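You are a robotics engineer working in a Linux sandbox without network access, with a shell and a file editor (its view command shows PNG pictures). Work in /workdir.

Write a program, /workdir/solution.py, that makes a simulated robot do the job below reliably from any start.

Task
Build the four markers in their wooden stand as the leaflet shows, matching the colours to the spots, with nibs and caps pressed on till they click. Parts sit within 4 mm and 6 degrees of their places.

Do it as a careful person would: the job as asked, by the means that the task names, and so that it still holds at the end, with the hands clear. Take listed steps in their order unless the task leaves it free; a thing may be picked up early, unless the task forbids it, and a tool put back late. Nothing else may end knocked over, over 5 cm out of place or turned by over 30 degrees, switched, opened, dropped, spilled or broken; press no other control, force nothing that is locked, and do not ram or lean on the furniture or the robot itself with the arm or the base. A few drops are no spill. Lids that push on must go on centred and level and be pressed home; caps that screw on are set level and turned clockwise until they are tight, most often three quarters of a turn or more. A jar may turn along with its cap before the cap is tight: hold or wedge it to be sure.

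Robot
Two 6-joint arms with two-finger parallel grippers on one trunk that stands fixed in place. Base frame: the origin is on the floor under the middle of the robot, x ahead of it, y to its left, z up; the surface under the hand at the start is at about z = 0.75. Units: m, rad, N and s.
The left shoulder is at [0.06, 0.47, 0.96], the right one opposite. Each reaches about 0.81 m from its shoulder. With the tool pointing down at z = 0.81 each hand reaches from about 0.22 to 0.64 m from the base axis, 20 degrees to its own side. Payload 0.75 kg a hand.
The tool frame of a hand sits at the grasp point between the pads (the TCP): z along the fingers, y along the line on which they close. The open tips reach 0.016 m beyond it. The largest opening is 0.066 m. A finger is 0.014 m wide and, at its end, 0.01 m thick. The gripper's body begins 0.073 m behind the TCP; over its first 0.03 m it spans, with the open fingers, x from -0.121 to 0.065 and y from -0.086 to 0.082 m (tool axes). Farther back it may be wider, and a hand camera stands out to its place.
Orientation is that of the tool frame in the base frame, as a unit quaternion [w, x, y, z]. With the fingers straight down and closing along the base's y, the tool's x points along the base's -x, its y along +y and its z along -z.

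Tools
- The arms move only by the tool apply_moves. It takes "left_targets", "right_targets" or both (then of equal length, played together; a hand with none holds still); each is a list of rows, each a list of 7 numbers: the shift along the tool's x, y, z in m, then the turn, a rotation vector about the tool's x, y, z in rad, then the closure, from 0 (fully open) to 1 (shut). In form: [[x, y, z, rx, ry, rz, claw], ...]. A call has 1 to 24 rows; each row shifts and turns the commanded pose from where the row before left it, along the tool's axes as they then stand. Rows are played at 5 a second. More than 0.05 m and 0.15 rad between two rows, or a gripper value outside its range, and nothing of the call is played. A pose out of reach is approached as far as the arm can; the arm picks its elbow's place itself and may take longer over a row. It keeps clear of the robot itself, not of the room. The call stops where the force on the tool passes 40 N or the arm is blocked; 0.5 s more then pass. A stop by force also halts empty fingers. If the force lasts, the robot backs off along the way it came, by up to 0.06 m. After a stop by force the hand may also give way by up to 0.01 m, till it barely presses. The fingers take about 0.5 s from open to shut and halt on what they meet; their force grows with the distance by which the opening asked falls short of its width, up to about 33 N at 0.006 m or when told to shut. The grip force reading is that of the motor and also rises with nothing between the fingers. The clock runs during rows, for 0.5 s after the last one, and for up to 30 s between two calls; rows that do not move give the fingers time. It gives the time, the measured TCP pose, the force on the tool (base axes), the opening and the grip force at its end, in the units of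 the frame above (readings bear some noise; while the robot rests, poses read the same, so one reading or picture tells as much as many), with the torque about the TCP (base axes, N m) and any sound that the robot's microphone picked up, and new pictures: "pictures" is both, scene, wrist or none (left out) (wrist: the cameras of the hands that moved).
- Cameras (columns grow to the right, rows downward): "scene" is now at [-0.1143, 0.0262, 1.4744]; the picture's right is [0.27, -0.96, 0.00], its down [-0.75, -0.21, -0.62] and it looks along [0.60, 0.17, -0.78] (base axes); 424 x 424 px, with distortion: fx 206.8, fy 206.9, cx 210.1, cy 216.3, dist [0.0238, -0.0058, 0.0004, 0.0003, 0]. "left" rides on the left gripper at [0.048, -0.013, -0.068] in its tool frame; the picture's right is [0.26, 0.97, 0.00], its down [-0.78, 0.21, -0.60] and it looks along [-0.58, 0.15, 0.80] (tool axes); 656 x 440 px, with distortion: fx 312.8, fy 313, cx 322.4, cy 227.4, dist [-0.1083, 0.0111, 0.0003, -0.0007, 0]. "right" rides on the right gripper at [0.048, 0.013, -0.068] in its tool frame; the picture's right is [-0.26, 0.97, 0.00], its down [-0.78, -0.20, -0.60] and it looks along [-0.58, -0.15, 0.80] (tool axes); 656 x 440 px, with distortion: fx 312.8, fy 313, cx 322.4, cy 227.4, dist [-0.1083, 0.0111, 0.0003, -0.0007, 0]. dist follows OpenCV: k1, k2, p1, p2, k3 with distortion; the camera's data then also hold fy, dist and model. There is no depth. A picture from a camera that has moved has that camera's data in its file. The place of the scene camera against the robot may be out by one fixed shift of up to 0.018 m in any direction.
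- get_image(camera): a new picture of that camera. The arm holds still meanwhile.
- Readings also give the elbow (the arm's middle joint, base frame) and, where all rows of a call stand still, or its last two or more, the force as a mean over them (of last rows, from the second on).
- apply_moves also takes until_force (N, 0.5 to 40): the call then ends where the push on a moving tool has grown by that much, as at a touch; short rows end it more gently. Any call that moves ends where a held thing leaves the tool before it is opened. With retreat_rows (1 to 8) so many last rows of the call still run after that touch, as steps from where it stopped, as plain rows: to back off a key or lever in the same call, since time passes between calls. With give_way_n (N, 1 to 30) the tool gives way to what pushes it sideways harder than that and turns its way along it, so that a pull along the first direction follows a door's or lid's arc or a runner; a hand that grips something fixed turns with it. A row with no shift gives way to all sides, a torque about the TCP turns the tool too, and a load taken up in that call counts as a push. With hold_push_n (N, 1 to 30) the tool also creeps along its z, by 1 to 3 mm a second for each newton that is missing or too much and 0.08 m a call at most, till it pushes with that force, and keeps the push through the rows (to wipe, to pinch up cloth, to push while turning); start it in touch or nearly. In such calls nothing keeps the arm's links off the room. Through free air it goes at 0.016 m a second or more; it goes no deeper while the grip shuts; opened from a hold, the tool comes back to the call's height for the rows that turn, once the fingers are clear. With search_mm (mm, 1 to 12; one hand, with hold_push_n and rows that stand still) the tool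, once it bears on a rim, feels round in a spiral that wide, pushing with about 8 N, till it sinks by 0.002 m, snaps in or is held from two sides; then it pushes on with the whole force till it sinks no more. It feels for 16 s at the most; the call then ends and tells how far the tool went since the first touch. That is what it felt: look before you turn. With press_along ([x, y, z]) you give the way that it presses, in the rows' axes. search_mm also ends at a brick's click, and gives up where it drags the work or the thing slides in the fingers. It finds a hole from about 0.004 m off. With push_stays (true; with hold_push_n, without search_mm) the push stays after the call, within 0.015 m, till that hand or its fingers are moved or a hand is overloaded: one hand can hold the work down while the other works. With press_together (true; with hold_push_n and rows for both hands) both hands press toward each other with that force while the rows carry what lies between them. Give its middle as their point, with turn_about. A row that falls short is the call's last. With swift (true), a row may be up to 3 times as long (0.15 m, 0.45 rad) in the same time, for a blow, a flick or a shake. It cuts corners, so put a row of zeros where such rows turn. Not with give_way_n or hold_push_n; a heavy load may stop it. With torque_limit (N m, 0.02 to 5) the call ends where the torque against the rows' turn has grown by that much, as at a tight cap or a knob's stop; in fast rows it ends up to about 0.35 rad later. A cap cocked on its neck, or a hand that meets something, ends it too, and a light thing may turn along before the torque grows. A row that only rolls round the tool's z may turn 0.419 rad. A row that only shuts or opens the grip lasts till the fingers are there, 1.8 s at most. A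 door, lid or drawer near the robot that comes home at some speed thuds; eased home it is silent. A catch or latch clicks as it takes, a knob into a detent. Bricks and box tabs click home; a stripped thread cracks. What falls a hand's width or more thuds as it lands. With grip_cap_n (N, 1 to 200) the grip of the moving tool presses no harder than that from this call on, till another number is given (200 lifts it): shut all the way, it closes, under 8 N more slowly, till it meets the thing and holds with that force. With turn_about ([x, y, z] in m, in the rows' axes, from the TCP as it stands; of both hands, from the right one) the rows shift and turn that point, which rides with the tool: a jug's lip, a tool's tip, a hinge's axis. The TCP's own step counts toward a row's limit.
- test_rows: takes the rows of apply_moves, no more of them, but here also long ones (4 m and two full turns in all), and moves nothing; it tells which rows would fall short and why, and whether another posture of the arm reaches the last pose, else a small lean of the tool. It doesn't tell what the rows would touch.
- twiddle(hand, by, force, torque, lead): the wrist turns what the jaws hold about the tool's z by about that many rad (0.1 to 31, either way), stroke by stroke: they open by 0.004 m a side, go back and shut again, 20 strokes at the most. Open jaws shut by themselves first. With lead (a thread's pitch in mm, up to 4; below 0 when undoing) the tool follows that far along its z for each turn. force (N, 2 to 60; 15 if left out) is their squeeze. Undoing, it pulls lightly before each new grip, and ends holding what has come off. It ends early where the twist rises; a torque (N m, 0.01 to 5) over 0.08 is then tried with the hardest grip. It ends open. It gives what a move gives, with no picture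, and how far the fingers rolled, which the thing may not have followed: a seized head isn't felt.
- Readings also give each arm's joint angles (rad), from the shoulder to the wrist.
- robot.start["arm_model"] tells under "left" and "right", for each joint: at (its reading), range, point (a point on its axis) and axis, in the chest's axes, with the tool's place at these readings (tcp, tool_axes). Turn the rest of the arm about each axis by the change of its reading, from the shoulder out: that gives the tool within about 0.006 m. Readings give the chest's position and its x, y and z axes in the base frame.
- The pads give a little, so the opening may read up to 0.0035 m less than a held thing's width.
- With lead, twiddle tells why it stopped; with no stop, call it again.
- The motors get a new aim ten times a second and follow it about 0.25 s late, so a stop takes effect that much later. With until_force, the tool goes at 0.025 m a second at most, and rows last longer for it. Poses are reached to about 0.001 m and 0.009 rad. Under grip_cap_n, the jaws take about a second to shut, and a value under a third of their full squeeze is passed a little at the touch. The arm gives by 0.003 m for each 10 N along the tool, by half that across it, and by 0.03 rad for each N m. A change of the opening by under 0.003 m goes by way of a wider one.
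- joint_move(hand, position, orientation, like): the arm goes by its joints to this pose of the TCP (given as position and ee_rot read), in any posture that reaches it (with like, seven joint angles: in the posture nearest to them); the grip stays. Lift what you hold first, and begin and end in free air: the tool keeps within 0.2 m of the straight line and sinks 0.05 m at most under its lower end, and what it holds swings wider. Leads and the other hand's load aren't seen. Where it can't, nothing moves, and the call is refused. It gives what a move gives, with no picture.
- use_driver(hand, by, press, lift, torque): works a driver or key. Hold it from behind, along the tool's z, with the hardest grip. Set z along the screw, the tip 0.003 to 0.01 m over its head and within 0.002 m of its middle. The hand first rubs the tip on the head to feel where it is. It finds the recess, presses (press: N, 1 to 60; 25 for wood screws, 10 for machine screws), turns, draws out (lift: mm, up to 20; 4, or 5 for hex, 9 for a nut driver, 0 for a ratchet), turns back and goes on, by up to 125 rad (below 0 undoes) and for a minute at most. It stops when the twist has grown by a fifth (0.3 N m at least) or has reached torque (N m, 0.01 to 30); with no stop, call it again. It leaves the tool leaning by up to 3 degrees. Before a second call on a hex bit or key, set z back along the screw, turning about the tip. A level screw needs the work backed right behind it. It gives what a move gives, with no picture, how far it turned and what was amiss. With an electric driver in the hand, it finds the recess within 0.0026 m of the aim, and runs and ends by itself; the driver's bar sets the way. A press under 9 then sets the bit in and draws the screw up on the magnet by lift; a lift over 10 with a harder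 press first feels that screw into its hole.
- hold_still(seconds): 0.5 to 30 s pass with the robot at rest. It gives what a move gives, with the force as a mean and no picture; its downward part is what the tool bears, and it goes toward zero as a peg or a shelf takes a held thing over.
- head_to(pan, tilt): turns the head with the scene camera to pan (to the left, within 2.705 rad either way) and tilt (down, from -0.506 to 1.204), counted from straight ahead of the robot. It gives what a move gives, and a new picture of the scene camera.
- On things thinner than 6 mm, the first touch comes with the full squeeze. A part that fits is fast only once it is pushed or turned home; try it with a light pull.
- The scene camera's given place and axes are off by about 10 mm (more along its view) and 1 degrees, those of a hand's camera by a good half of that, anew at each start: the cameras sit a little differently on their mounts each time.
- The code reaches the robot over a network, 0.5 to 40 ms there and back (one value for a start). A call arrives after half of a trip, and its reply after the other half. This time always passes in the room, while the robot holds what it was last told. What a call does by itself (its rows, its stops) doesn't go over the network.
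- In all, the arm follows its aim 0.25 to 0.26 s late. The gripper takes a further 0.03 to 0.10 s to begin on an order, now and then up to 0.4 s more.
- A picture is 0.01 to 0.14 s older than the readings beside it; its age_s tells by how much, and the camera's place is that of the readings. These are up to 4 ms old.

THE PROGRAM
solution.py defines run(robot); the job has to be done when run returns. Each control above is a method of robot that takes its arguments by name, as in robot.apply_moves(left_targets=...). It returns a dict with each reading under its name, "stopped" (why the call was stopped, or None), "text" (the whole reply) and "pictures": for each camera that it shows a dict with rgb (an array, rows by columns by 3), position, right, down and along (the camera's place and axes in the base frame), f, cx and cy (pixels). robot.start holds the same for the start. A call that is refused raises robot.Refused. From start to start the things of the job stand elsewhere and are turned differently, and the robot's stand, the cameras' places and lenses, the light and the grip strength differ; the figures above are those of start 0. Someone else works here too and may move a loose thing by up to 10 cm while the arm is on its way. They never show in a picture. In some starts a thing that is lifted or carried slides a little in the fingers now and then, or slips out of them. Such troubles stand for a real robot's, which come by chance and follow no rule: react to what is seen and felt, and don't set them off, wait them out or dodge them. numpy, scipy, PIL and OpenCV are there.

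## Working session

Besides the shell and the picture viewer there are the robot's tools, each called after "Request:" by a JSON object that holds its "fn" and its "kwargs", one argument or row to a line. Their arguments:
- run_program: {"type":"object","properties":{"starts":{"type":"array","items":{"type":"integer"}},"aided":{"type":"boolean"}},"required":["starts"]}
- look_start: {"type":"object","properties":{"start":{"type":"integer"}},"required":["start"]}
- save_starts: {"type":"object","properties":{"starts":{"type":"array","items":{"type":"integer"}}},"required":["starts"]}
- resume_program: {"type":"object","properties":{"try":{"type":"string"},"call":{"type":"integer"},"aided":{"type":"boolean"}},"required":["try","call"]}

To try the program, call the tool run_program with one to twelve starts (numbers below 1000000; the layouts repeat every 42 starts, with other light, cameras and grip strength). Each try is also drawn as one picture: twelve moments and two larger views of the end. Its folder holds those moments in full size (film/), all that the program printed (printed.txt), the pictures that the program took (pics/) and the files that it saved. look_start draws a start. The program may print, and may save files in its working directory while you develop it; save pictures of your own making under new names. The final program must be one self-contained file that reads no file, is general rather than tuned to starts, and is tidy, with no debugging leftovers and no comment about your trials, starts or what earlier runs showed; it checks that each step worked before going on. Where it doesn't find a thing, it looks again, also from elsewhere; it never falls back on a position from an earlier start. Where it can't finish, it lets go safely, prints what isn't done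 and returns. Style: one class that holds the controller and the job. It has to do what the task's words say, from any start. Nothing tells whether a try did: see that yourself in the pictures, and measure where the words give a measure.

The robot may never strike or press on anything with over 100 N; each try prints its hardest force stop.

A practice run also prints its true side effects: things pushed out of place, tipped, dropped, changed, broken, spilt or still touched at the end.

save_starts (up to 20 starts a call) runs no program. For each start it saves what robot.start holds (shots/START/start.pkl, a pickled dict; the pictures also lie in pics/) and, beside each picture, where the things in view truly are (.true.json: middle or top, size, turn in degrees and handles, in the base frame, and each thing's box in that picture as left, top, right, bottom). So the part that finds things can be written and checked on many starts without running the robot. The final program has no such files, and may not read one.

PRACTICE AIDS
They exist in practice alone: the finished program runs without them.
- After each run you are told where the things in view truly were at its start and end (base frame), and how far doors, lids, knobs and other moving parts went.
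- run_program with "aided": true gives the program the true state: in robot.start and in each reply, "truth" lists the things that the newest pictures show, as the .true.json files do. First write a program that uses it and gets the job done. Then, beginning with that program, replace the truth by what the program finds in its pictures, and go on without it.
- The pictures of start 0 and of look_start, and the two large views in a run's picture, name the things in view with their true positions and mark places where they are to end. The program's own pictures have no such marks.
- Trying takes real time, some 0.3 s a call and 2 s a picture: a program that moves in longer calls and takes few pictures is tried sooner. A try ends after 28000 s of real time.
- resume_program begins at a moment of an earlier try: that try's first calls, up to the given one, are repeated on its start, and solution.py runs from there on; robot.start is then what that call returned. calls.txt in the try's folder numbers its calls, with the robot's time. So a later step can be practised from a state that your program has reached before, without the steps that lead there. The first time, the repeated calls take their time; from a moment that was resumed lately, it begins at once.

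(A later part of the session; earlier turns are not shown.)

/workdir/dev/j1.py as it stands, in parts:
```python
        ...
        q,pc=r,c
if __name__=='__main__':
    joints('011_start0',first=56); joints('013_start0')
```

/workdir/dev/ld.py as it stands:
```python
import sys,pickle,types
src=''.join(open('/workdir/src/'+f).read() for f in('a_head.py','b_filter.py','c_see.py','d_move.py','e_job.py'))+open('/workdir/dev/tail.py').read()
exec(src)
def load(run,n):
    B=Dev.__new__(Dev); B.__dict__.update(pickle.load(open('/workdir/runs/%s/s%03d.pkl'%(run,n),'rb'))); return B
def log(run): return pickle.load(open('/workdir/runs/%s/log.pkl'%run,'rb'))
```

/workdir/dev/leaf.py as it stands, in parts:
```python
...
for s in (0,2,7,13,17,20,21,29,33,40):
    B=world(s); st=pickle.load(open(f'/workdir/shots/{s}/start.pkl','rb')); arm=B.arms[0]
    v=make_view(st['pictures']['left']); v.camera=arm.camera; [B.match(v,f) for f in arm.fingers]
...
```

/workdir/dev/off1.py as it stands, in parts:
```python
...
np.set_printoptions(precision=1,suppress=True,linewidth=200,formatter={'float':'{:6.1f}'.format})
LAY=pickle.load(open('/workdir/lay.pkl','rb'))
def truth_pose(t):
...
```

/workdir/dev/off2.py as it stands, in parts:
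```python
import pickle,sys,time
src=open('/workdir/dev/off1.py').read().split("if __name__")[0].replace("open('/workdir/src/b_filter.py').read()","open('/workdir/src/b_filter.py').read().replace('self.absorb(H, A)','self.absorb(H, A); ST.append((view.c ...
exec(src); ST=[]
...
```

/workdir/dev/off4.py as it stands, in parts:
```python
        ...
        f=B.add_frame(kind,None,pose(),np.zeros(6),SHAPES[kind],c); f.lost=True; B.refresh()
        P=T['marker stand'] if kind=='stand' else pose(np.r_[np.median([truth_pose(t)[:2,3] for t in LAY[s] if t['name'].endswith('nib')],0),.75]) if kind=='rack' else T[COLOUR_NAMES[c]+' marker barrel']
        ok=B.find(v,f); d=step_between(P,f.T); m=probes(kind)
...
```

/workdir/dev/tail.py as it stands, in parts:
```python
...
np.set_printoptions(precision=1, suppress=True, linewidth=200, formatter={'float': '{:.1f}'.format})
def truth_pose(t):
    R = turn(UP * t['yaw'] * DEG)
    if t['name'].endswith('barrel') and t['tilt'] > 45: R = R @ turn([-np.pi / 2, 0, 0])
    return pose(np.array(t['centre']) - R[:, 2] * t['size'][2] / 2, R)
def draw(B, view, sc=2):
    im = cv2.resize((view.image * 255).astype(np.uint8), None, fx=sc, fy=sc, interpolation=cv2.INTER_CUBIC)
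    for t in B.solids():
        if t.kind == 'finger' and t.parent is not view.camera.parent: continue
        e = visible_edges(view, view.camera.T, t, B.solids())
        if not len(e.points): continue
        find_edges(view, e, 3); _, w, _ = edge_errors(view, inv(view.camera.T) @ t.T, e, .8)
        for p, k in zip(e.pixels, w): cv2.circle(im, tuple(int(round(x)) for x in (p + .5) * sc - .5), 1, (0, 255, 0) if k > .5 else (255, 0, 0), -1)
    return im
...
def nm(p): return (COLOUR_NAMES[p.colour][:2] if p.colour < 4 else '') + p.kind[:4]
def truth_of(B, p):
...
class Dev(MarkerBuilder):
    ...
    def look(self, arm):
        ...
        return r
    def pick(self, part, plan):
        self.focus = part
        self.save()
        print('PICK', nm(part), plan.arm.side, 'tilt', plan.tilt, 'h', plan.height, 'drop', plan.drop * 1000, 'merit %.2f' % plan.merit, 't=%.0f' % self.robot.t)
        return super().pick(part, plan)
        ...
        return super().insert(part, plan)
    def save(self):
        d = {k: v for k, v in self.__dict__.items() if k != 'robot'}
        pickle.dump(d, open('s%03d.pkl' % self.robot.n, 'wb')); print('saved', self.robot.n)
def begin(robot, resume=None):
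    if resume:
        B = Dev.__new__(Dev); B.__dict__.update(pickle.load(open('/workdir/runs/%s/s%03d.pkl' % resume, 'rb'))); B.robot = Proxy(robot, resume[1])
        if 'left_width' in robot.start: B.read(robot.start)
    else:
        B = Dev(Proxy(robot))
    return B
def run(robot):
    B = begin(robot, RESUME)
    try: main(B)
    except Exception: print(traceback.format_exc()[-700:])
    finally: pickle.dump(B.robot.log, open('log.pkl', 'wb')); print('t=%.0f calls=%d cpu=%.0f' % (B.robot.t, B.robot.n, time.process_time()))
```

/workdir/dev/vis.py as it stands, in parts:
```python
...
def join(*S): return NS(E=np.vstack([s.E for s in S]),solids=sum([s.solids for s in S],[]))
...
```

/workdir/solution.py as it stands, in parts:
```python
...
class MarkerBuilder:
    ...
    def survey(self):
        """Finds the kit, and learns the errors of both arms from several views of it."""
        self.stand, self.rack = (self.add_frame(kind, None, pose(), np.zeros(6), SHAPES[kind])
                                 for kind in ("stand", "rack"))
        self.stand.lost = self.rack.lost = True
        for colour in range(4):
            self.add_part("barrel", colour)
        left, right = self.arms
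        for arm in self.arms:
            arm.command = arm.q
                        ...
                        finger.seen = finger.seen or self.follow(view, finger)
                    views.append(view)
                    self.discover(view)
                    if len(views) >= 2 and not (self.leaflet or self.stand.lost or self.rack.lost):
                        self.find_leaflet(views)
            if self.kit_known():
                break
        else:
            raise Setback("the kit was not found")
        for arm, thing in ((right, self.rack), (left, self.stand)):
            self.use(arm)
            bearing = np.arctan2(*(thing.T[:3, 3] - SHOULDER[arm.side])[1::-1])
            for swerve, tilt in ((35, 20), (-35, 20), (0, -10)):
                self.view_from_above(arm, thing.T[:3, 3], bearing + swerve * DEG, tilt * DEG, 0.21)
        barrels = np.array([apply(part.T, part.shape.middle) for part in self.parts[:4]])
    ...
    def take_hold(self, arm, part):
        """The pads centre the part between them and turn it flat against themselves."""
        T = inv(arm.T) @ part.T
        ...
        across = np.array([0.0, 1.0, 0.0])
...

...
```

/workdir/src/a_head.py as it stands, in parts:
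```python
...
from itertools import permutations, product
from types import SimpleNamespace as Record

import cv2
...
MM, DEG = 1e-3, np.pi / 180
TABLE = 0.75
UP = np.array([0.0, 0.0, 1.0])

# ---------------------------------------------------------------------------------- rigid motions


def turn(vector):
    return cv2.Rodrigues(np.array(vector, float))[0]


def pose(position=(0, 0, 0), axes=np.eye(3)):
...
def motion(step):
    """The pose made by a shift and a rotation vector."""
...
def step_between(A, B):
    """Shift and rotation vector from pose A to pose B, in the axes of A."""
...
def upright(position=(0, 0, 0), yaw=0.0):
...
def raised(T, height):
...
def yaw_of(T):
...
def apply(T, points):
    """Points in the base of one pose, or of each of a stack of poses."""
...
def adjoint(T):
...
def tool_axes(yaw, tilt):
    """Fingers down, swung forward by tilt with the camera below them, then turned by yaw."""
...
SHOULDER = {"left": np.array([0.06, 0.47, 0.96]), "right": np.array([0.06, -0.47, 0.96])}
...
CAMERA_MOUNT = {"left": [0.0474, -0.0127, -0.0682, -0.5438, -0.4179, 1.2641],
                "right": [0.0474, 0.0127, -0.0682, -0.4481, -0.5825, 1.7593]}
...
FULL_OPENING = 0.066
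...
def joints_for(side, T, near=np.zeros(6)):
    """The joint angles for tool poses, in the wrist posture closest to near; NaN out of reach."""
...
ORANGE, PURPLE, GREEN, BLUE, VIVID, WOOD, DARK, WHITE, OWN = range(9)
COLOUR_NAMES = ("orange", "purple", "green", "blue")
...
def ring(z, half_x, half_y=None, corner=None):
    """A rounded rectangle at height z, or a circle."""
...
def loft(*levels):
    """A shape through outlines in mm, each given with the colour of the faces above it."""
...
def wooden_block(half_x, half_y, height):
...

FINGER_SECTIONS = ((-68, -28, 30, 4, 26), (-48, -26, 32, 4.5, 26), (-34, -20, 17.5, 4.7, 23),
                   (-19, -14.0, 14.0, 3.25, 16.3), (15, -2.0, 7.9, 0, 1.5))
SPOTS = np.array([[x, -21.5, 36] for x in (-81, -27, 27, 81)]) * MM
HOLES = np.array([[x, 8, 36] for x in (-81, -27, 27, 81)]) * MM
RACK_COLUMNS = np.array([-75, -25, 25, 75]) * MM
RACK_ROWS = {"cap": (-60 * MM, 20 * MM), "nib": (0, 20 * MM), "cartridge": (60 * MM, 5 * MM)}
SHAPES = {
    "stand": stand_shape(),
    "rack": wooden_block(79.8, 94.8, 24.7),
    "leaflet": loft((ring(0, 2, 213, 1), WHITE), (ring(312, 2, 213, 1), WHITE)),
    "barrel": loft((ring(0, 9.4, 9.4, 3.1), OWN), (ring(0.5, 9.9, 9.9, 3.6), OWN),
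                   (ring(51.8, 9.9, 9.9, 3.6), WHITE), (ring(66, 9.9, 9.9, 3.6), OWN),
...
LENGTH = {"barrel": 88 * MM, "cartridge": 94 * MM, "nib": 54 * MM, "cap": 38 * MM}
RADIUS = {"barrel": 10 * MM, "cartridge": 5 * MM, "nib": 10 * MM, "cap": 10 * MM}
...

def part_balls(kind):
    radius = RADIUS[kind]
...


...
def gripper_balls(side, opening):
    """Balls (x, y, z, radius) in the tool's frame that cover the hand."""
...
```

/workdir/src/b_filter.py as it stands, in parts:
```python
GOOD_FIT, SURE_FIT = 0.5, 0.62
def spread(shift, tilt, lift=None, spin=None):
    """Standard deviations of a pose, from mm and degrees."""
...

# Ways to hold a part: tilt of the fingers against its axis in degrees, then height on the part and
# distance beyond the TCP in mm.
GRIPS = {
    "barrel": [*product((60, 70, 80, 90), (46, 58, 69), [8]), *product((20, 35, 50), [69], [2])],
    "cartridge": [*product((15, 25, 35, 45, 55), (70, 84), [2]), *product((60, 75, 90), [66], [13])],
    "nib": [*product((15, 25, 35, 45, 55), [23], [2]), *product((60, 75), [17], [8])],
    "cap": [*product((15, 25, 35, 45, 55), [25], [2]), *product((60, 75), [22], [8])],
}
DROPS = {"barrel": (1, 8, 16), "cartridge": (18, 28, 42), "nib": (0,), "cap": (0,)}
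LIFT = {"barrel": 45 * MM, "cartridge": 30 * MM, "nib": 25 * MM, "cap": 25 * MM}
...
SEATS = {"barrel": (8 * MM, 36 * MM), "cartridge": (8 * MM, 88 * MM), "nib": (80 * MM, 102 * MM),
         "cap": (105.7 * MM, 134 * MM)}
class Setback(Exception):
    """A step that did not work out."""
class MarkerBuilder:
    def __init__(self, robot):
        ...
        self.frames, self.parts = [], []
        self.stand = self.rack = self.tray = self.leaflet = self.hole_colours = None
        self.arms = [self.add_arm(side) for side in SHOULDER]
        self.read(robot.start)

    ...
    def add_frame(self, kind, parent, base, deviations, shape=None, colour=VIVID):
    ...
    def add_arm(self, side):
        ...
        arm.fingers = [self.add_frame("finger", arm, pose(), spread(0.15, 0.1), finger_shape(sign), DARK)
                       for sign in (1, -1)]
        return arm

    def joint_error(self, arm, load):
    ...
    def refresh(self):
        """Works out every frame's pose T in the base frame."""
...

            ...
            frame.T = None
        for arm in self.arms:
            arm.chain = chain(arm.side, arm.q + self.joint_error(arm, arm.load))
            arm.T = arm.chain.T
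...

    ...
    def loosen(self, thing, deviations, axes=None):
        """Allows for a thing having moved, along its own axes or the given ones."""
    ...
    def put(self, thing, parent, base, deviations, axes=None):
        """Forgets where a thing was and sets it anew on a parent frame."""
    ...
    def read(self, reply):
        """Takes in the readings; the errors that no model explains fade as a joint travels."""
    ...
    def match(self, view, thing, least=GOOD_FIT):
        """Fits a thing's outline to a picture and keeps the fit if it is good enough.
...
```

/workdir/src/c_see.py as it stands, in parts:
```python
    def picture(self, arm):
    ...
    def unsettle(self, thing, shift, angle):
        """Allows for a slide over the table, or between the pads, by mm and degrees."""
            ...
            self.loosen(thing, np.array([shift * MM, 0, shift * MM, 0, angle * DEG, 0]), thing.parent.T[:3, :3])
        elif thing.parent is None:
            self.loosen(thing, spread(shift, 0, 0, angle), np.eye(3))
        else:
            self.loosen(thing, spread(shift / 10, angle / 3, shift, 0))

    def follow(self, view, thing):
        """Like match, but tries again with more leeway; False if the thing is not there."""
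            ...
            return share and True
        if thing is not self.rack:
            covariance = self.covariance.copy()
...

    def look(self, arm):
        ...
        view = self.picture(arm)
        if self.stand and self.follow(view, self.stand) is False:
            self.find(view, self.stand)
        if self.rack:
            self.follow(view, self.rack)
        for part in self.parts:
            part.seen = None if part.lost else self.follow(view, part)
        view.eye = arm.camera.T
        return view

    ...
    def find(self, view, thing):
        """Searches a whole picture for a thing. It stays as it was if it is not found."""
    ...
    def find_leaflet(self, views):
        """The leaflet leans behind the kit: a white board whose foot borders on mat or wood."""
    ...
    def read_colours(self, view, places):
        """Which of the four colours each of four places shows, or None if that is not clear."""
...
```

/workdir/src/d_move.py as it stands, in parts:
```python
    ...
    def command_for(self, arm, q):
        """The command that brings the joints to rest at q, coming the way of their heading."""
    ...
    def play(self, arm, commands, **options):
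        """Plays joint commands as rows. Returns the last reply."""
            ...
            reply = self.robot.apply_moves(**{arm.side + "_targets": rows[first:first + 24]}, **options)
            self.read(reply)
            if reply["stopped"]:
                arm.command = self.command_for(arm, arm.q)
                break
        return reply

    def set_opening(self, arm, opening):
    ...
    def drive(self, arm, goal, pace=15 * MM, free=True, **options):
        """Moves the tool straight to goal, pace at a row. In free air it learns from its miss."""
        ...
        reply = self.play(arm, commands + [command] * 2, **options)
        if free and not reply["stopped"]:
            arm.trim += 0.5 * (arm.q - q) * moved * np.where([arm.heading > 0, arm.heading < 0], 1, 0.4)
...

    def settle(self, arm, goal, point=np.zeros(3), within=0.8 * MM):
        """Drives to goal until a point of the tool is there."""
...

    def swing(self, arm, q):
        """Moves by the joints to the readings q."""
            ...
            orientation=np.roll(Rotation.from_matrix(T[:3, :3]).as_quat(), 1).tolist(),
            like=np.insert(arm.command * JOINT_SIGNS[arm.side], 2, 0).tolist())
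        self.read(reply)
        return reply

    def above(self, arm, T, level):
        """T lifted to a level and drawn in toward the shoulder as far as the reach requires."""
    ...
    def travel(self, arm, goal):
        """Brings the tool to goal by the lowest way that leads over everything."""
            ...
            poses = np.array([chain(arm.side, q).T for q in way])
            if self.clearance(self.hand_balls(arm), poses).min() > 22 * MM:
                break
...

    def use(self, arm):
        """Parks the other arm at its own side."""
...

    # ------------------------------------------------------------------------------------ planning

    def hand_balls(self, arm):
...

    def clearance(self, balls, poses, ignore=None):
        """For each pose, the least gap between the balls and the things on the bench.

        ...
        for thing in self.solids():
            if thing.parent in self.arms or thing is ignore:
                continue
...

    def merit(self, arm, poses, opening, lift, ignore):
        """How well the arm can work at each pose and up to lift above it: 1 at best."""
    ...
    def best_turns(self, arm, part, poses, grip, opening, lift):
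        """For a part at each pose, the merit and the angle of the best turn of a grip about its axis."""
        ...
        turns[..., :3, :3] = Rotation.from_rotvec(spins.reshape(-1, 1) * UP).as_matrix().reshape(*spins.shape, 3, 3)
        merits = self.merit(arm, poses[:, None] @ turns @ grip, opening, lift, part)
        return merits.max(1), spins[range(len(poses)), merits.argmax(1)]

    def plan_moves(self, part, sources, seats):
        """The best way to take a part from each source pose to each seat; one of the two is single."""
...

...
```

View /tmp/m.png

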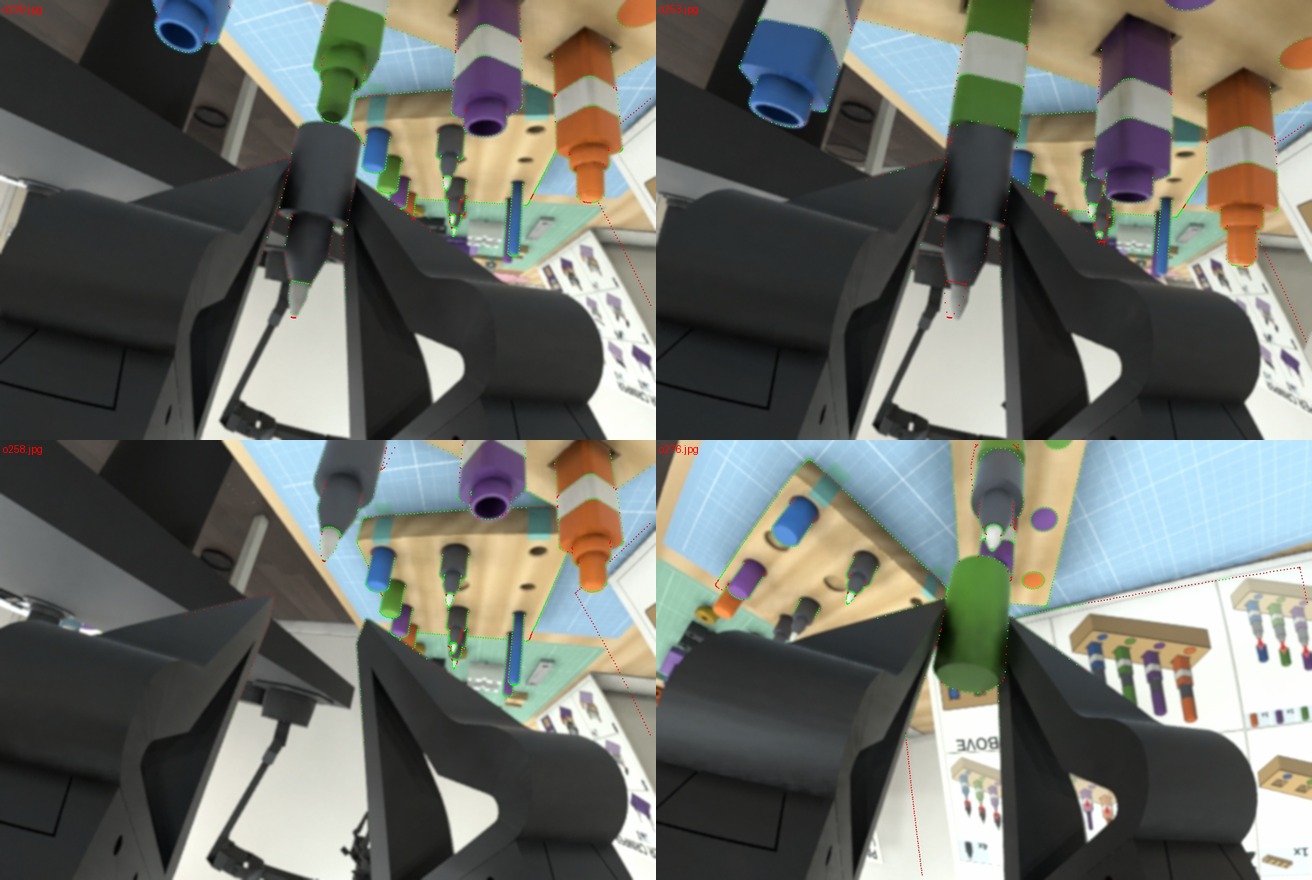

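```bash
cd /workdir; python - <<'E'
import re
def sub(f,a,b):
    s=open('src/'+f).read(); assert a in s,(f,a); open('src/'+f,'w').write(s.replace(a,b))
sub('a_head.py','''FINGER_SECTIONS = ((-68''','''def palm_shape():
    return loft((ring(-260, 38, 38, 10), DARK), (ring(-140, 38, 38, 10), DARK),
                (ring(-140, 95, 87, 60) - [27, 0, 0], DARK), (ring(-73, 95, 87, 60) - [27, 0, 0], DARK))


FINGER_SECTIONS = ((-68''')
sub('b_filter.py','''                       for sign in (1, -1)]
''','''                       for sign in (1, -1)]
        self.add_frame("palm", arm, pose(), np.zeros(6), palm_shape())
''')
sub('b_filter.py','self.stand = self.rack = self.tray = self.leaflet = self.hole_colours = None\n','self.stand = self.rack = self.tray = self.leaflet = self.hole_colours = None\n        self.clicks = 0\n')
sub('b_filter.py','''        for arm in self.arms:
            q = np.delete(reply''','''        self.clicks += any(word in str(reply.get("heard")) for word in ("snap", "click"))
        for arm in self.arms:
            q = np.delete(reply''')
sub('b_filter.py','"barrel": (1, 8, 16)','"barrel": (0, 8, 16)')
sub('c_see.py','''        elif thing.parent is None:
            self.loosen(thing, spread(shift, 0, 0, angle), np.eye(3))
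        else:
            self.loosen(thing, spread(shift / 10, angle / 3, shift, 0))
''','''        else:
            self.loosen(thing, spread(shift, 0, 0, angle), np.eye(3))
''')
sub('c_see.py','if thing is not self.rack:','if thing is not self.rack and thing.parent in (None, *self.arms):')
sub('c_see.py','''        if self.stand and self.follow(view, self.stand) is False:
            self.find(view, self.stand)
        if self.rack:
            self.follow(view, self.rack)
        for part in self.parts:
            part.seen = None if part.lost else self.follow(view, part)
''','''        for thing in (self.rack, self.stand, *self.parts):
            thing.seen = None if thing.lost else self.follow(view, thing)
            if thing is self.stand and thing.seen is False:
                thing.seen = self.find(view, thing)
''')
s=open('src/d_move.py').read()
s=s.replace('''            self.read(reply)
            if reply["stopped"]:
                arm.command = self.command_for(arm, arm.q)
                break
        return reply
''','''            self.check(arm, reply)
        return reply

    def check(self, arm, reply):
        """Reads the reply to a move, and gives up the step if it was stopped or lost its part."""
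        self.read(reply)
        if reply["stopped"]:
            arm.command = self.command_for(arm, arm.q)
        if arm.held and arm.width < 2 * RADIUS[arm.held.kind] - 5 * MM:
            part, arm.held = arm.held, None
            self.put(part, None, part.T, np.zeros(6))
            part.lost = True
            raise Setback(f"the {name_of(part)} slipped out")
        if reply["stopped"]:
            raise Setback(reply["stopped"])
''')
s=s.replace('if free and not reply["stopped"]:','if free:')
a=s.index('    def settle'); b=s.index('    def swing'); s=s[:a]+s[b:]
s=s.replace('''.tolist())
        self.read(reply)
        return reply''','''.tolist())
        self.check(arm, reply)''')
s=s.replace("self.clearance(self.hand_balls(arm), poses).min()","self.clearance(self.hand_balls(arm), poses, [arm]).min()")
a=s.index('    def use('); b=s.index('    # ------------------------------------------------------------------------------------ planning')
s=s[:a]+'''    def other(self, arm):
        return self.arms[arm is self.arms[0]]

    def park(self, arm):
        """Takes an arm out of the way, to its own side."""
        outward = np.sign(SHOULDER[arm.side][1])
        if arm.T[1, 3] * outward < 0.5:
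            self.travel(arm, pose([0.3, 0.56 * outward, 1.06], tool_axes(0.3 * outward, 0.2)))

    def rise(self, arm, level, pace=10 * MM):
        if arm.T[2, 3] < level - 2 * MM:
            self.drive(arm, self.above(arm, arm.T, level), pace)

'''+s[b:]
s=s.replace('def clearance(self, balls, poses, ignore=None):','def clearance(self, balls, poses, ignore):')
s=s.replace('if thing.parent in self.arms or thing is ignore:','if any(thing is skipped or thing.parent is skipped and skipped.kind == "arm" for skipped in ignore):')
s=s.replace('self.merit(arm, poses[:, None] @ turns @ grip, opening, lift, part)','self.merit(arm, poses[:, None] @ turns @ grip, opening, lift, [part, *self.arms])')
a=s.index('    def plan_moves')
s=s[:a]+'''    def takings(self, part, sources):
        """Each way to take a part, with its merit and its turn about the part for each source pose."""
        width = 2 * RADIUS[part.kind]
        if sources is None:
            yield part.parent, inv(part.base), [(None, np.ones(1), np.zeros(1))]
            return
        for arm, (tilt, height, depth) in product(self.arms, GRIPS[part.kind]):
            grip = pose(height * MM * UP, tool_axes(0, tilt * DEG)) @ pose([-2 * MM, 0, -depth * MM])
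            ways = []
            for room in (16 * MM, 10 * MM):
                merits, spins = self.best_turns(arm, part, sources, grip, width + room, LIFT[part.kind])
                if merits.max() > -np.inf:
                    ways.append((width + room, merits + 30 * (room - 16 * MM), spins))
            if ways:
                yield arm, grip, ways

    def plan_moves(self, part, seats, sources=None):
        """The best way to bring a part to each seat, or from each of several poses to one seat."""
        if sources is None and part.parent not in self.arms:
            sources = part.T[None]
        count = len(seats) if len(seats) > 1 or sources is None else len(sources)
        plans = [Record(merit=-np.inf)] * count
        targets, entry = np.array([seat_pose(seat) for seat in seats]), seats[0].entry
        for arm, grip, ways in self.takings(part, sources):
            cost = abs(np.arccos(-grip[2, 2]) / DEG - 25) / 90 if entry else 0
            for drop in seats[0].drops:
                setting, turns = self.best_turns(arm, part, raised(targets, drop), grip,
                                                 2 * RADIUS[part.kind] + 8 * MM, entry + 12 * MM - drop)
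                for opening, taking, spins in ways:
                    merits = taking + setting - cost - 8 * drop
                    for k in np.flatnonzero(merits > [plan.merit for plan in plans]):
                        i, j = k % len(spins), k % len(seats)
                        plans[k] = Record(merit=merits[k], part=part, arm=arm, opening=opening, seat=seats[j],
                                          drop=drop, grip=upright(yaw=spins[i]) @ grip,
                                          end=raised(targets[j], drop) @ upright(yaw=turns[j]) @ grip)
        return plans

    def resting_places(self, part):
        """Groups of places, the safest first, where a part can wait for another grip or hand."""
        if part.kind in RACK_ROWS:
            x, z = RACK_ROWS[part.kind]
            taken = [other.T[:3, 3] for other in self.parts if not other.lost]
            yield [Record(parent=self.rack, base=pose([x, y, z]), entry=24.7 * MM - z, drops=[0], hole=None)
                   for y in RACK_COLUMNS if norm(taken - apply(self.rack.T, [x, y, z]), axis=1).min() > 0.02]
        spots = [np.array([x, y, TABLE]) for x in self.rack.T[0, 3] + np.arange(-0.08, 0.11, 0.03)
                 for y in np.arange(self.rack.T[1, 3], self.tray.T[1, 3] + 0.05, 0.03)]
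        yaws = {"barrel": (0, 30, 60), "cartridge": ()}.get(part.kind, [0])
        standing = [upright(spot, yaw * DEG) for spot in spots for yaw in yaws]
        lying = [laid(part.kind, spot + RADIUS[part.kind] * UP, yaw * DEG)
                 for spot in spots for yaw in range(0, 360, 45)]
        for poses in (standing, lying):
            poses = np.reshape(poses, (-1, 4, 4))
            free = self.clearance(part_balls(part.kind), raised(poses, 15 * MM), [part, *self.arms]) > 15 * MM
            yield [Record(parent=None, base=T, entry=0, drops=[0], hole=None) for T in poses[free]]

    def plan_relay(self, part, seat):
        """The first half of the best way to a seat by way of a resting place."""
        best = Record(merit=-np.inf)
        for places in filter(None, self.resting_places(part)):
            firsts = [plan for plan in self.plan_moves(part, places) if plan.merit > -np.inf]
            sources = np.array([seat_pose(plan.seat) for plan in firsts])
            for first, second in zip(firsts, self.plan_moves(part, [seat], sources) if firsts else []):
                first.merit = min(first.merit, second.merit) + 0.1 * (first.merit + second.merit) - 0.6
                best = max(best, first, key=lambda plan: plan.merit)
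            if best.merit > 0:
                break
        return best

    def seat_of(self, kind, hole):
        """Where a part belongs: the frame that bears it, its pose there, and its way in."""
        low, high = SEATS[kind]
        if kind == "barrel":
            parent, base = self.stand, pose([*HOLES[hole, :2], low])
        else:
            parent, base = self.parts[self.hole_colours[hole]], pose(low * UP)
        return Record(parent=parent, base=base, entry=high - low, drops=np.array(DROPS[kind]) * MM, hole=hole)

    def open_holes(self, kind):
        return [hole for hole in range(4) if not any(part.kind == kind and part.hole == hole for part in self.parts)]

    def next_move(self, kind):
        """The move that is easiest and least in the way of those that are still to come."""
        held = [arm.held for arm in self.arms if arm.held]
        parts = held or [part for part in self.parts if part.kind == kind and part.hole is None and not part.lost]
        pairs = [(part, self.seat_of(kind, hole)) for hole in self.open_holes(kind) for part in parts
                 if part.colour in (DARK, self.hole_colours[hole])]
        plans = [self.plan_moves(part, [seat])[0] for part, seat in pairs if not (held and part.failures % 4 == 3)]
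        plans = [plan for plan in plans if plan.merit > -np.inf]
        best = {plan.seat.hole: plan for plan in sorted(plans, key=lambda plan: plan.merit)}.values()

        def blocks(plan, later):
            hand = gripper_balls(later.arm.side, 2 * RADIUS[kind] + 8 * MM)
            centres = apply(seat_pose(plan.seat), part_balls(kind)[:, :3])
            gaps = norm(apply(later.end, hand[:, :3]) - centres[:, None], axis=2) - hand[:, 3] - RADIUS[kind]
            return plan is not later and gaps.min() < 7 * MM

        options = [(plan.merit - 3 * sum(blocks(plan, later) for later in best), plan)
                   for plan in best if plan.merit > 0.3]
        if not options:
            relays = [self.plan_relay(part, seat) for part, seat in pairs]
            options = [(plan.merit, plan) for plan in (*best, *relays) if plan.merit > -np.inf]
        if not options:
            raise Setback(f"no way to bring a {kind} to its place")
        return max(options, key=lambda option: option[0])[1]

    def viewpoint(self, arm, target, yaw, tilt, distance):
        """The tool's pose at which its camera has a point in the free upper part of its picture."""
        axes, mount = tool_axes(yaw, tilt), np.array(CAMERA_MOUNT[arm.side][:3])
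        return pose(target - axes @ (mount + distance * np.array([-0.36, -9 * mount[1], 0.92])), axes)

    def side_view(self, holder, target, low):
        """A pose from which the other hand sees a point while the holder comes down to low."""
        arm = self.other(holder)
        ways = np.array(list(product(np.arange(-120, 121, 10) * DEG, (25 * DEG, 40 * DEG), (0.22, 0.26, 0.3, 0.36))))
        poses = np.array([self.viewpoint(arm, target, *way) for way in ways])
        balls, shift = self.hand_balls(arm), pose(holder.T[:3, 3] - low[:3, 3])
        gaps = np.minimum(self.clearance(balls, poses, [arm]), self.clearance(balls, shift @ poses, [arm]))
        across = abs(np.sin(ways[:, 0] - np.arctan2(low[1, 2], low[0, 2])))
        merits = self.merit(arm, poses, FULL_OPENING, 0, self.arms) + across - 4 * ways[:, 2] + 0.5 * ways[:, 1]
        merits[gaps < 30 * MM] = -np.inf
        return poses[merits.argmax()] if merits.max() > -np.inf else None

'''
open('src/d_move.py','w').write(s)
sub('a_head.py','''def part_balls(kind):''','''def laid(kind, middle, yaw):
    """The pose of a part that lies with its middle at a point."""
    return upright(middle, yaw) @ motion([0, 0, 0, np.pi / 2, 0, 0]) @ pose(-LENGTH[kind] / 2 * UP)


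def top_of(part):
    return max(apply(part.T, [0 * UP, LENGTH[part.kind] * UP])[:, 2]) + RADIUS[part.kind] * (abs(part.T[2, 2]) < 0.5)


def name_of(thing):
    return f"{COLOUR_NAMES[thing.colour]} {thing.kind}" if thing.colour < VIVID else thing.kind


def seat_pose(seat):
    return seat.parent.T @ seat.base if seat.parent else seat.base


def part_balls(kind):''')
sub('a_head.py','from types import SimpleNamespace as Record\n','from types import SimpleNamespace\n')
sub('a_head.py','''UP = np.array([0.0, 0.0, 1.0])
''','''UP = np.array([0.0, 0.0, 1.0])


class Record(SimpleNamespace):
    """Named values; records are the same only if they are one and the same."""
    __eq__, __ne__, __hash__ = object.__eq__, object.__ne__, object.__hash__

''')
E
cat > src/e_job.py <<'E'
    # --------------------------------------------------------------------------------- taking stock

    def look_down(self, arm, place, yaw=0.0, tilt=0.0, distance=0.38):
        """Looks at a place on the table."""
        self.park(self.other(arm))
        self.travel(arm, self.above(arm, self.viewpoint(arm, np.r_[place[:2], TABLE], yaw, tilt, distance), 0))
        self.play(arm, [arm.command] * 2)
        return self.look(arm)

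    def add_part(self, kind, colour, parent=None, base=np.eye(4), deviations=np.zeros(6)):
        part = self.add_frame(kind, parent, base, deviations, SHAPES[kind], colour)
        part.lost, part.hole, part.failures = parent is None, None, 0
        self.parts.append(part)
        self.refresh()
        return part

    def discover(self, view):
        """Searches a picture for whatever of the kit is unknown."""
        for block in (self.stand, self.rack):
            if block.lost:
                self.find(view, block)
        if not self.stand.lost and self.hole_colours is None:
            self.hole_colours = self.read_colours(view, apply(self.stand.T, SPOTS + MM * UP))
        if not self.rack.lost and len(self.parts) == 4:
            colours = {kind: self.read_colours(view, apply(self.rack.T, [[x, y, z + 0.8 * LENGTH[kind]]
                                                                         for y in RACK_COLUMNS]))
                       for kind, (x, z) in RACK_ROWS.items()} | {"nib": [DARK] * 4}
            if all(colours.values()):
                for kind, (x, z) in RACK_ROWS.items():
                    for y, colour in zip(RACK_COLUMNS, colours[kind]):
                        self.add_part(kind, colour, self.rack, pose([x, y, z]), IN_RACK)
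        if self.leaflet:
            for part in self.parts:
                if part.lost:
                    self.find(view, part)

    def kit_known(self):
        return self.hole_colours and len(self.parts) == 16 and not any(part.lost for part in self.parts)

    def survey(self):
        """Finds the kit, and learns the errors of both arms from several views of it."""
        self.stand, self.rack = (self.add_frame(kind, None, pose(), np.zeros(6), SHAPES[kind])
                                 for kind in ("stand", "rack"))
        self.stand.lost = self.rack.lost = True
        for colour in range(4):
            self.add_part("barrel", colour)
        left, right = self.arms
        for arm in self.arms:
            self.swing(arm, joints_for(arm.side, raised(arm.T, max(1.1 - arm.T[2, 3], 0))))
        views = []
        for x in (0.42, 0.34, 0.5, 0.38, 0.46):
            for arm, y in ((right, -0.11), (left, 0.12), (left, 0.36)):
                views.append(self.look_down(arm, [x, y]))
                for finger in arm.fingers:
                    finger.seen = finger.seen or (self.match(views[-1], finger) or 0) >= GOOD_FIT
                self.discover(views[-1])
                if len(views) >= 2 and not (self.leaflet or self.stand.lost or self.rack.lost):
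                    self.find_leaflet(views)
                if len(views) >= 3 and self.kit_known():
                    break
            if self.kit_known():
                break
        else:
            raise Setback("the kit was not found")
        barrels = np.array([apply(part.T, part.shape.middle) for part in self.parts[:4]])
        self.tray = self.add_frame("tray", None, pose([*barrels[:, :2].mean(0), TABLE]), np.zeros(6),
                                   wooden_block(55, np.ptp(barrels[:, 1]) / 2 / MM + 35, 15))
        self.refresh()
        for arm, thing in ((right, self.rack), (left, self.stand)):
            bearing = np.arctan2(*(thing.T[:3, 3] - SHOULDER[arm.side])[1::-1])
            for swerve, tilt in ((35, 20), (-35, 20), (0, -10)):
                self.look_down(arm, thing.T[:3, 3], bearing + swerve * DEG, tilt * DEG, 0.31)

    def search(self, thing):
        """Looks for a lost thing, from where it was last seen outward."""
        last = thing.T[:3, 3].copy()
        places = sorted(product(self.rack.T[0, 3] + np.array([-0.07, 0.09]), np.arange(-0.3, 0.6, 0.17)),
                        key=lambda place: norm(place - last[:2]))
        holders = [arm for arm in self.arms if arm.held]
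        for count, place in enumerate([last, last, *places]):
            arm = (holders or [self.arms[int(place[1] < 0)]])[0]
            bearing = np.arctan2(*(place[:2] - SHOULDER[arm.side][:2])[::-1])
            view = self.look_down(arm, place, bearing + (-0.5, 0.5)[count % 2], -10 * DEG, 0.34)
            if self.find(view, thing):
                return
        raise Setback(f"the {name_of(thing)} was not found")

    # ------------------------------------------------------------------------------------- the job

    def pick(self, plan):
        arm, part = plan.arm, plan.part

        def goal(height):
            return self.above(arm, raised(part.T @ plan.grip, height), 0)

        self.park(self.other(arm))
        over = top_of(part) + 28 * MM - goal(0)[2, 3]
        self.travel(arm, goal(over + 10 * MM))
        arm.opening = plan.opening
        for height in (over, 12 * MM):
            self.drive(arm, goal(height))
            self.look(arm)
            if part.seen is False:
                part.lost = True
                raise Setback(f"the {name_of(part)} is not where it was")
        self.drive(arm, goal(0), 6 * MM)
        self.set_opening(arm, 0)
        if not -4 * MM < arm.width - 2 * RADIUS[part.kind] < 2 * MM:
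            raise Setback(f"the fingers did not close on the {name_of(part)}")
        self.take_hold(arm, part)
        self.rise(arm, arm.T[2, 3] + LIFT[part.kind], 6 * MM)
        self.look(arm)

    def take_hold(self, arm, part):
        """The pads centre the part between them and turn it flat against themselves."""
        T = inv(arm.T) @ part.T
        axis = T[:3, 2] * [1, 0, 1] / norm(T[:3, 2] * [1, 0, 1])
        across = np.array([0.0, 1.0, 0.0])
        held = pose(T[:3, 3] * [1, 0, 1], np.c_[np.cross(across, axis), across, axis])
        arm.held = part
        self.put(part, arm, held, np.zeros(6))
        M = adjoint(pose(-(axis @ held[:3, 3]) * UP)) * [0.7 * MM, 0.3 * MM, 0.7 * MM, 0.7 * DEG, 1.2 * DEG, 0.5 * DEG]
        self.covariance[np.ix_(part.slots, part.slots)] = M @ M.T

    def tool_over(self, plan, height):
        """The tool's pose that holds the part at a height over its seat."""
        T = seat_pose(plan.seat)
        spin = yaw_of(inv(T) @ plan.end @ plan.part.base)
        if plan.part.kind == "barrel":
            spin = np.round(spin / (90 * DEG)) * 90 * DEG
        return raised(T @ upright(yaw=spin), height) @ inv(plan.part.base)

    def miss(self, plan):
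        """From the seat to the lower end of the part."""
        return plan.part.T[:3, 3] - seat_pose(plan.seat)[:3, 3]

    def line_up(self, plan):
        """Brings the part to just above its seat, with the other hand looking on from the side."""
        arm, part, seat = plan.arm, plan.part, plan.seat
        place, grip = seat_pose(seat), part.base
        self.park(self.other(arm))
        tallest = max([top_of(other) for other in self.parts if other.hole is not None] + [place[2, 3] + seat.entry])
        self.travel(arm, self.above(arm, self.tool_over(plan, tallest + 22 * MM - place[2, 3]), 0))
        side = self.side_view(arm, place[:3, 3] + (seat.entry + 10 * MM) * UP, self.tool_over(plan, plan.drop))
        watchers = [arm]
        if side is not None:
            self.travel(self.other(arm), side)
            self.play(self.other(arm), [self.other(arm).command] * 2)
            watchers.append(self.other(arm))
        for count, height in enumerate((None, 12, 4, 9, 4, 9, 4)):
            if height:
                self.drive(arm, self.tool_over(plan, seat.entry + height * MM), (15 if height == 12 else 5) * MM)
            if height == 9:
                continue
            self.unsettle(part, 0.3, 0.4)
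            for watcher in watchers[-1 if height == 4 else 0:]:
                self.look(watcher)
                if self.stand.seen is False and watcher is watchers[-1]:
                    self.stand.lost = True
                    raise Setback("the stand is not where it was")
            moved, slid = step_between(place, seat_pose(seat)), step_between(grip, part.base)
            if max(norm(moved[:3]), norm(slid[:3])) > 8 * MM or max(norm(moved[3:]), norm(slid[3:])) > 7 * DEG:
                raise Setback(f"the {name_of(part)} or its seat has shifted")
            if height == 4 and norm(self.miss(plan)[:2]) < 1.5 * MM:
                break
        return watchers[-1]

    def lower(self, plan):
        """Lowers the part in steps, each of which it has to follow; nibs and caps till they click."""
        arm, part, seat = plan.arm, plan.part, plan.seat
        pressed = seat.hole is not None and part.kind in ("nib", "cap")
        end, clicks = 3 * MM if pressed else plan.drop, self.clicks
        for height in [*np.arange(seat.entry - 8 * MM, end + 4 * MM, -12 * MM), end]:
            self.drive(arm, self.tool_over(plan, height), 4 * MM, free=False)
            if self.miss(plan)[2] > height + 4.5 * MM:
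                raise Setback(f"the {name_of(part)} did not go in")
        if pressed:
            for height in np.arange(-1, -30, -3) * MM:
                if self.clicks == clicks:
                    self.drive(arm, self.tool_over(plan, height), 3 * MM, free=False)
            if self.clicks == clicks:
                raise Setback(f"the {name_of(part)} did not click")

    def let_go(self, plan):
        arm, part, seat = plan.arm, plan.part, plan.seat
        spin = np.round(yaw_of(inv(seat_pose(seat)) @ part.T) / (90 * DEG)) * 90 * DEG
        if seat.hole is None:
            deviations = IN_RACK if seat.parent else spread(2, 0.1, 0.2, 3)
        else:
            deviations = IN_STAND if part.kind == "barrel" else ON_BARREL
        arm.held, part.hole = None, seat.hole
        self.put(part, seat.parent, seat.base @ upright(yaw=spin), deviations, np.eye(3))
        self.unsettle(self.stand, 1, 0.5)
        self.set_opening(arm, 2 * RADIUS[part.kind] + 10 * MM)
        self.rise(arm, top_of(part) + 32 * MM)
        self.set_opening(arm, FULL_OPENING)

    def move(self, plan):
        """Takes a part to its seat and makes sure that it is there."""
        part = plan.part
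        if part.parent is not plan.arm:
            self.pick(plan)
        watcher = self.line_up(plan)
        self.lower(plan)
        self.let_go(plan)
        self.look(watcher)
        if part.seen is False and (part.hole is None or part.kind in ("barrel", "cartridge")):
            part.lost, part.hole = True, None
            raise Setback(f"the {name_of(part)} did not stay in its place")

    def regroup(self):
        """After a setback: frees the hands and finds what has gone astray."""
        for arm in self.arms:
            if not arm.held and arm.opening == 0:
                self.set_opening(arm, arm.width + 14 * MM)
            self.rise(arm, min(arm.T[2, 3] + 60 * MM, 0.98), 6 * MM)
            if not arm.held:
                self.set_opening(arm, FULL_OPENING)
        for thing in (self.stand, *self.parts):
            if thing.lost:
                self.search(thing)

    def build(self):
        setbacks, troubled = 0, False
        for kind in ("barrel", "cartridge", "nib", "cap"):
            while self.open_holes(kind):
                plan = None
                try:
                    if troubled:
                        self.regroup()
                    plan = self.next_move(kind)
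                    self.move(plan)
                    troubled = False
                except (Setback, self.robot.Refused) as setback:
                    print(f"Setback: {setback}")
                    setbacks, troubled = setbacks + 1, True
                    if plan:
                        plan.part.failures += 1
                    if setbacks > 12:
                        raise Setback("too many setbacks") from None
        for arm in self.arms:
            self.park(arm)


def run(robot):
    builder = MarkerBuilder(robot)
    builder.survey()
    builder.build()
E
python - <<'E'
def sub(f,a,b):
    s=open('/workdir/'+f).read(); assert a in s,(f,a); open('/workdir/'+f,'w').write(s.replace(a,b))
sub('src/b_filter.py','''# Ways to hold a part''','''# How exactly parts sit in their seats.
IN_RACK, IN_STAND, ON_BARREL = spread(0.4, 0.6, 0.1, 0), spread(0.4, 0.15, 0.3, 1), spread(0.2, 0.1, 0.4, 0)

# Ways to hold a part''')
sub('src/d_move.py','if any(thing is skipped or thing.parent is skipped and skipped.kind == "arm" for skipped in ignore):','if thing in ignore or (thing.parent in ignore and thing.parent in self.arms):')
s=open('/workdir/dev/tail.py').read()
a=s.index('    def pick(self, part, plan):'); b=s.index('    def save(self):')
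s=s[:a]+'''    def move(self, plan):
        self.focus, self.job = plan.part, plan
        self.save()
        print('MOVE #%d' % self.robot.n, nm(plan.part), plan.arm.side, 'tilt %.0f h %.0f drop %.0f hole %s merit %.2f t=%.0f' % (np.arccos(-plan.grip[2, 2]) / DEG, plan.grip[2, 3] * 1000, plan.drop * 1000, plan.seat.hole, plan.merit, self.robot.t))
        return super().move(plan)
    def lower(self, plan):
        t = truth_of(self, plan.part)
        print('  LOWER #%d est miss' % self.robot.n, self.miss(plan)[:2] * 1000)
        return super().lower(plan)
    def regroup(self):
        self.save(); print('REGROUP #%d' % self.robot.n)
        return super().regroup()
'''+s[b:]
s=s.replace("; print('saved', self.robot.n)","")
s=s.replace("    finally: pickle","    finally: print('SUMMARY', [l for l in NOTES]); pickle")
s=s.replace("def truth_pose(t):","""NOTES = []
def print(*a, **k):
    import builtins
    if str(a[0]).startswith(('Setback', 'Traceback')): NOTES.append(str(a[0])[-110:])
    builtins.print(*a, **k)
def truth_pose(t):""")
s=s.replace("        if t.kind == 'finger' and t.parent is not view.camera.parent: continue\n","        if t.kind == 'palm': continue\n")
open('/workdir/dev/tail.py','w').write(s)
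E
cat > dev/x0.py <<'E'
RESUME=None
def main(B):
    B.survey(); print('SURVEYED t=%.0f'%B.robot.t)
    B.build()
E
cat > dev/plan1.py <<'E'
from ld import *
LAY=pickle.load(open('/workdir/lay.pkl','rb'))
def world(s):
    B=MarkerBuilder(Record(start=pickle.load(open(f'/workdir/shots/{s}/start.pkl','rb')))); T={t['name']:truth_pose(t) for t in LAY[s]}
    B.stand=B.add_frame('stand',None,T['marker stand'],np.zeros(6),SHAPES['stand'])
    nb=np.array([truth_pose(t)[:2,3] for t in LAY[s] if t['name'].endswith('nib')]); B.rack=B.add_frame('rack',None,pose([nb[0,0],nb[:,1].min()+.075,.75]),np.zeros(6),SHAPES['rack'])
    for c in range(4): B.add_part('barrel',c,None,T[COLOUR_NAMES[c]+' marker barrel']).lost=False
    for kind,cols in dict(cap=(0,1,2,3),nib=[DARK]*4,cartridge=(1,3,0,2)).items():
        for y,c in zip(RACK_COLUMNS,cols): B.add_part(kind,c,B.rack,pose([RACK_ROWS[kind][0],y,RACK_ROWS[kind][1]]))
    B.hole_colours=(0,1,2,3)
    barrels=np.array([apply(p.T,p.shape.middle) for p in B.parts[:4]])
    B.tray=B.add_frame("tray",None,pose([*barrels[:,:2].mean(0),TABLE]),np.zeros(6),wooden_block(55,np.ptp(barrels[:,1])/2/MM+35,15)); B.refresh()
    corner=apply(B.stand.T,[[x,y,0] for x in(-.11,.11) for y in(-.037,.037)])[:,0].max()
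    B.leaflet=B.add_frame('leaflet',None,pose([max(corner+.005,nb[0,0]+.1),.1,TABLE])@motion([0,0,0,0,.53,0]),np.zeros(6),SHAPES['leaflet']); B.refresh()
    return B
if __name__=='__main__':
  for s in map(int,sys.argv[1:]):
    B=world(s); out=[]; t0=time.time()
    for kind in("barrel","cartridge","nib","cap"):
        out.append('|'); n=0
        while B.open_holes(kind) and n<9:
            n+=1
            try: p=B.next_move(kind)
            except Setback: out.append('NOPLAN'); break
            seat=p.seat; arm=p.arm
            B.put(p.part,seat.parent,seat.base,np.zeros(6)); p.part.hole=seat.hole
            arm.q=joints_for(arm.side,B.above(arm,raised(p.end,seat.entry+.03),0)); B.refresh()
            v=B.side_view(arm,seat_pose(seat)[:3,3]+(seat.entry+.01)*UP,p.end)
            t='%s%.0f'%(arm.side[0],np.arccos(-p.grip[2,2])/DEG)
            if seat.hole is None: t+='>'+('R' if seat.parent else 'S' if seat.base[2,2]>.5 else 'L')
            if p.merit<.3: t+=':%.1f'%p.merit
            if v is None: t+='!V'
            else:
                a=abs(np.sin(np.arctan2(v[1,2],v[0,2])-np.arctan2(p.end[1,2],p.end[0,2])))
                if a<.7: t+='v%.1f'%a
            out.append(t)
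    print('%2d'%s,' '.join(out),'%.0fs'%(time.time()-t0),flush=True)
E
cd dev; export OMP_NUM_THREADS=1; (timeout 570 python plan1.py $(seq 0 20) > /tmp/p1.txt 2>&1 &  timeout 570 python plan1.py $(seq 21 41) > /tmp/p2.txt 2>&1; wait); cat /tmp/p1.txt /tmp/p2.txt
```

```text
 0 | l60 l60 l60 l70 | l25 l45 r55 r55 | r45 r55 r55 r55 | l25 l25 l35 r55 12s
 1 | l60 l60 l60 l60 | l25 l25 l25 l25 | l45 l55 l45 l45 | l25 l25 l25 l25 14s
 2 | l60 l60 NOPLAN | l35 r55 l55 l55!V | r45 r45 NOPLAN | l25 l35 l75!V NOPLAN 28s
 3 | l60 l80 l70 l80 | r25 r25 r35 r55 | r45 r55 r45 r45 | r25 r35 r45 r25 13s
 4 | l80 l80 l60 l60 | r25 l25 l55 r25 | r55 r45 r45 r45 | l25 r25 l25 r25 15s
 5 | l60 l70 l60 l70 | r25 l25 r25 r55 | r55 r45 r45 r45 | l25 r25 l25 r25 19s
 6 | l60 l60 l70 l70 | r45 r55 r60 r25>R l55 | r45 r55 r55 l45>S:0.1 l55 | l25 l45 r60 NOPLAN 16s
 7 | l60 l60 l60 l60 | r25 r25 r25 r25 | r45 r45 r45 r45 | l25 r25 l25 r25 16s
 8 | l60 l60 l60 l80 | l25 l25 l35 r45 | r45 l45 l45 r45 | l25 l25 l25 l35 21s
 9 | l60 l60 l60 l60 | l25 l25 l35 r45 | r55 r45 r45 l45v0.4 | l25 l25 l25 r25 18s
10 | l60 l60 l60 l60 | r25 r25 r25 r45 | r45 r45 r45 r55 | l25 r25 r25 r25 17s
11 | l60 l60 l60 l60 | r25 l25 r25 r35 | r45 r45 r45 r45 | l25 l25 r25 r25 19s
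12 | l60 l60 l60 l60 | r25 r25 l35 r55 | r55 r55 r45 r45 | r25 r25 l25 l35 14s
13 | l60 l60 l60 l60>S l20 | l35 l45 r45 r45 | r45 r45 r55 r45 | l25 l25 l45 r60 15s
14 | l60 l60 l90>L:-0.1 l60 l70 | l35 l45v0.6 r45 r25>R l35 | r45 l25>S l55 r35>S l55 r25>S l55 | l25 l25 l35 l45 38s
15 | l60 l60v0.3 l60v0.4 l60 | l25 l25 l25 l35 | l45 r45 l45 l45 | l25 l25 l25 l25 15s
16 | l70 l70 l60 l60 | r25 l25 r35 l55v0.6 | r45 r45 r45 r25>R l55 | l25 r25 l25 r35 15s
17 | l60 l70 l90>L:-0.1 l70 l70>S l20 | r25 r25 r35 r35 | r45 r45 r45 r45 | r25 l25 r35 r25 14s
18 | l60 l60 l60 l60 | l25 l25 r35 r55 | l45 r55 r45 r45 | l25 l25 l25 l35 12s
19 | l70 l60 l60 l80 | r25 r25 r25 l35 | r45 r45 r45 r45 | r25 r25 r35 r25 11s
20 | l60 l60 l70 l60 | r25 r35 r35 r45 | r45 r45 r45 r45 | r25 r45 r35 r25 9s
21 | l60 l60 l70 l70 | l25 r25 r35 r55 | r55 r45 r45 r45 | l25 l25 r25 l35 12s
22 | l60 l60 NOPLAN | r60 r60 l55 r60>L:0.2 l75 | l45v0.7 r55 NOPLAN | l25 l35 r25>R:0.1 l75!V NOPLAN 36s
23 | l70 l60 l60 l70 | r25 r25 r35 r45 | r45 r55 r45 r45 | r25 r25 r45 r35 11s
24 | l60 l70 l90>L:-0.2 l60 l70>S l20 | r45 r45 r55 r60 | r45 r55 r45 r45 | l35 r45 l45 r45 17s
25 | l60 l60 l60 l60 | l25 r25 r35 l45 | r45 r45 r45 r45 | l25 l25 r25 l25 18s
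26 | l60 l70 l70 l80 | r35 r45 r45 r55 | r45 r45 r45 r55 | r35 r45 r45 r55 16s
27 | l70 l70 NOPLAN | l45v0.6 l55 r25>R l75!V r25>R l75 | l55 r55 NOPLAN | l35 r55 l75!V NOPLAN 39s
28 | l60 l70 l60 l60 | r25 r25 r35 r55 | r55 r45 r45 r45 | r25 l25 r25 r35 20s
29 | l70 l70 l70 l70 | r25 r25 r25 r35 | r45 r45 r45 r55 | r25 r25 r25 l35 23s
30 | l60 l60 l80 l80>S l20 | r25 r25 r25 r35 | r55 r45 r45 r45 | r25 r25 r25 l25 18s
31 | l60 l80 l60 l70 | l25 r35 l35 r35 | r45 r45 r45 r45 | l25 l25 r35 l35 18s
32 | l60 l60 l60 l70 | l25 l45 l55v0.5 r60 | l45 l45v0.7 r45 r25>R:0.2 l45v0.6 | l25 l25 l35 r45 13s
33 | l60 l60 l60 l80 | r25 r25 r25 l35 | r45 r55 r45 r45 | r25 r25 r45 r25 14s
34 | l60 l80 l80 l80>S l20 | r35 r35 l35 r35 | r45 r45 r45 r45 | l25 r35 l35 r45 14s
35 | l60 l60 NOPLAN | l25 l25 l35!V l35!V | r55 r45 NOPLAN | l25 l25 l45!V NOPLAN 31s
36 | l60 l60 l60 l70v0.7 | l25 l25 l35 r35 | r45 r45 r45 r45 | l25 l25 l25 l35 15s
37 | l70 l80 l60 l70>S l20 | r35 r35 r45 r55 | r45 r55 r45 r45 | r35 l35 r45 r45 11s
38 | l80 l70 NOPLAN | r45 r45 r60>L:0.0 l90 r60>L:-0.0 l90 | r45 r45 NOPLAN | r35 r45 NOPLAN 23s
39 | l70 l70 l60 l60 | l55 r25>R l55 r25>R l55 r60 | r35>S l55 r35>S l55 r25>S l55 r25>S l55 | l45 l45 l55 r25>R l25 41s
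40 | l60 l80 l80 l80>S l20 | r25 r25 r25 r25 | r45 r45 r45 r45 | r25 r25 l25 r25 12s
41 | l60 l60 l60 l60 | l25 l25 l25 l35 | r45 r55 r25>R l45 l25>R l45 | l25 l25 l25v0.6 l25 13s
```

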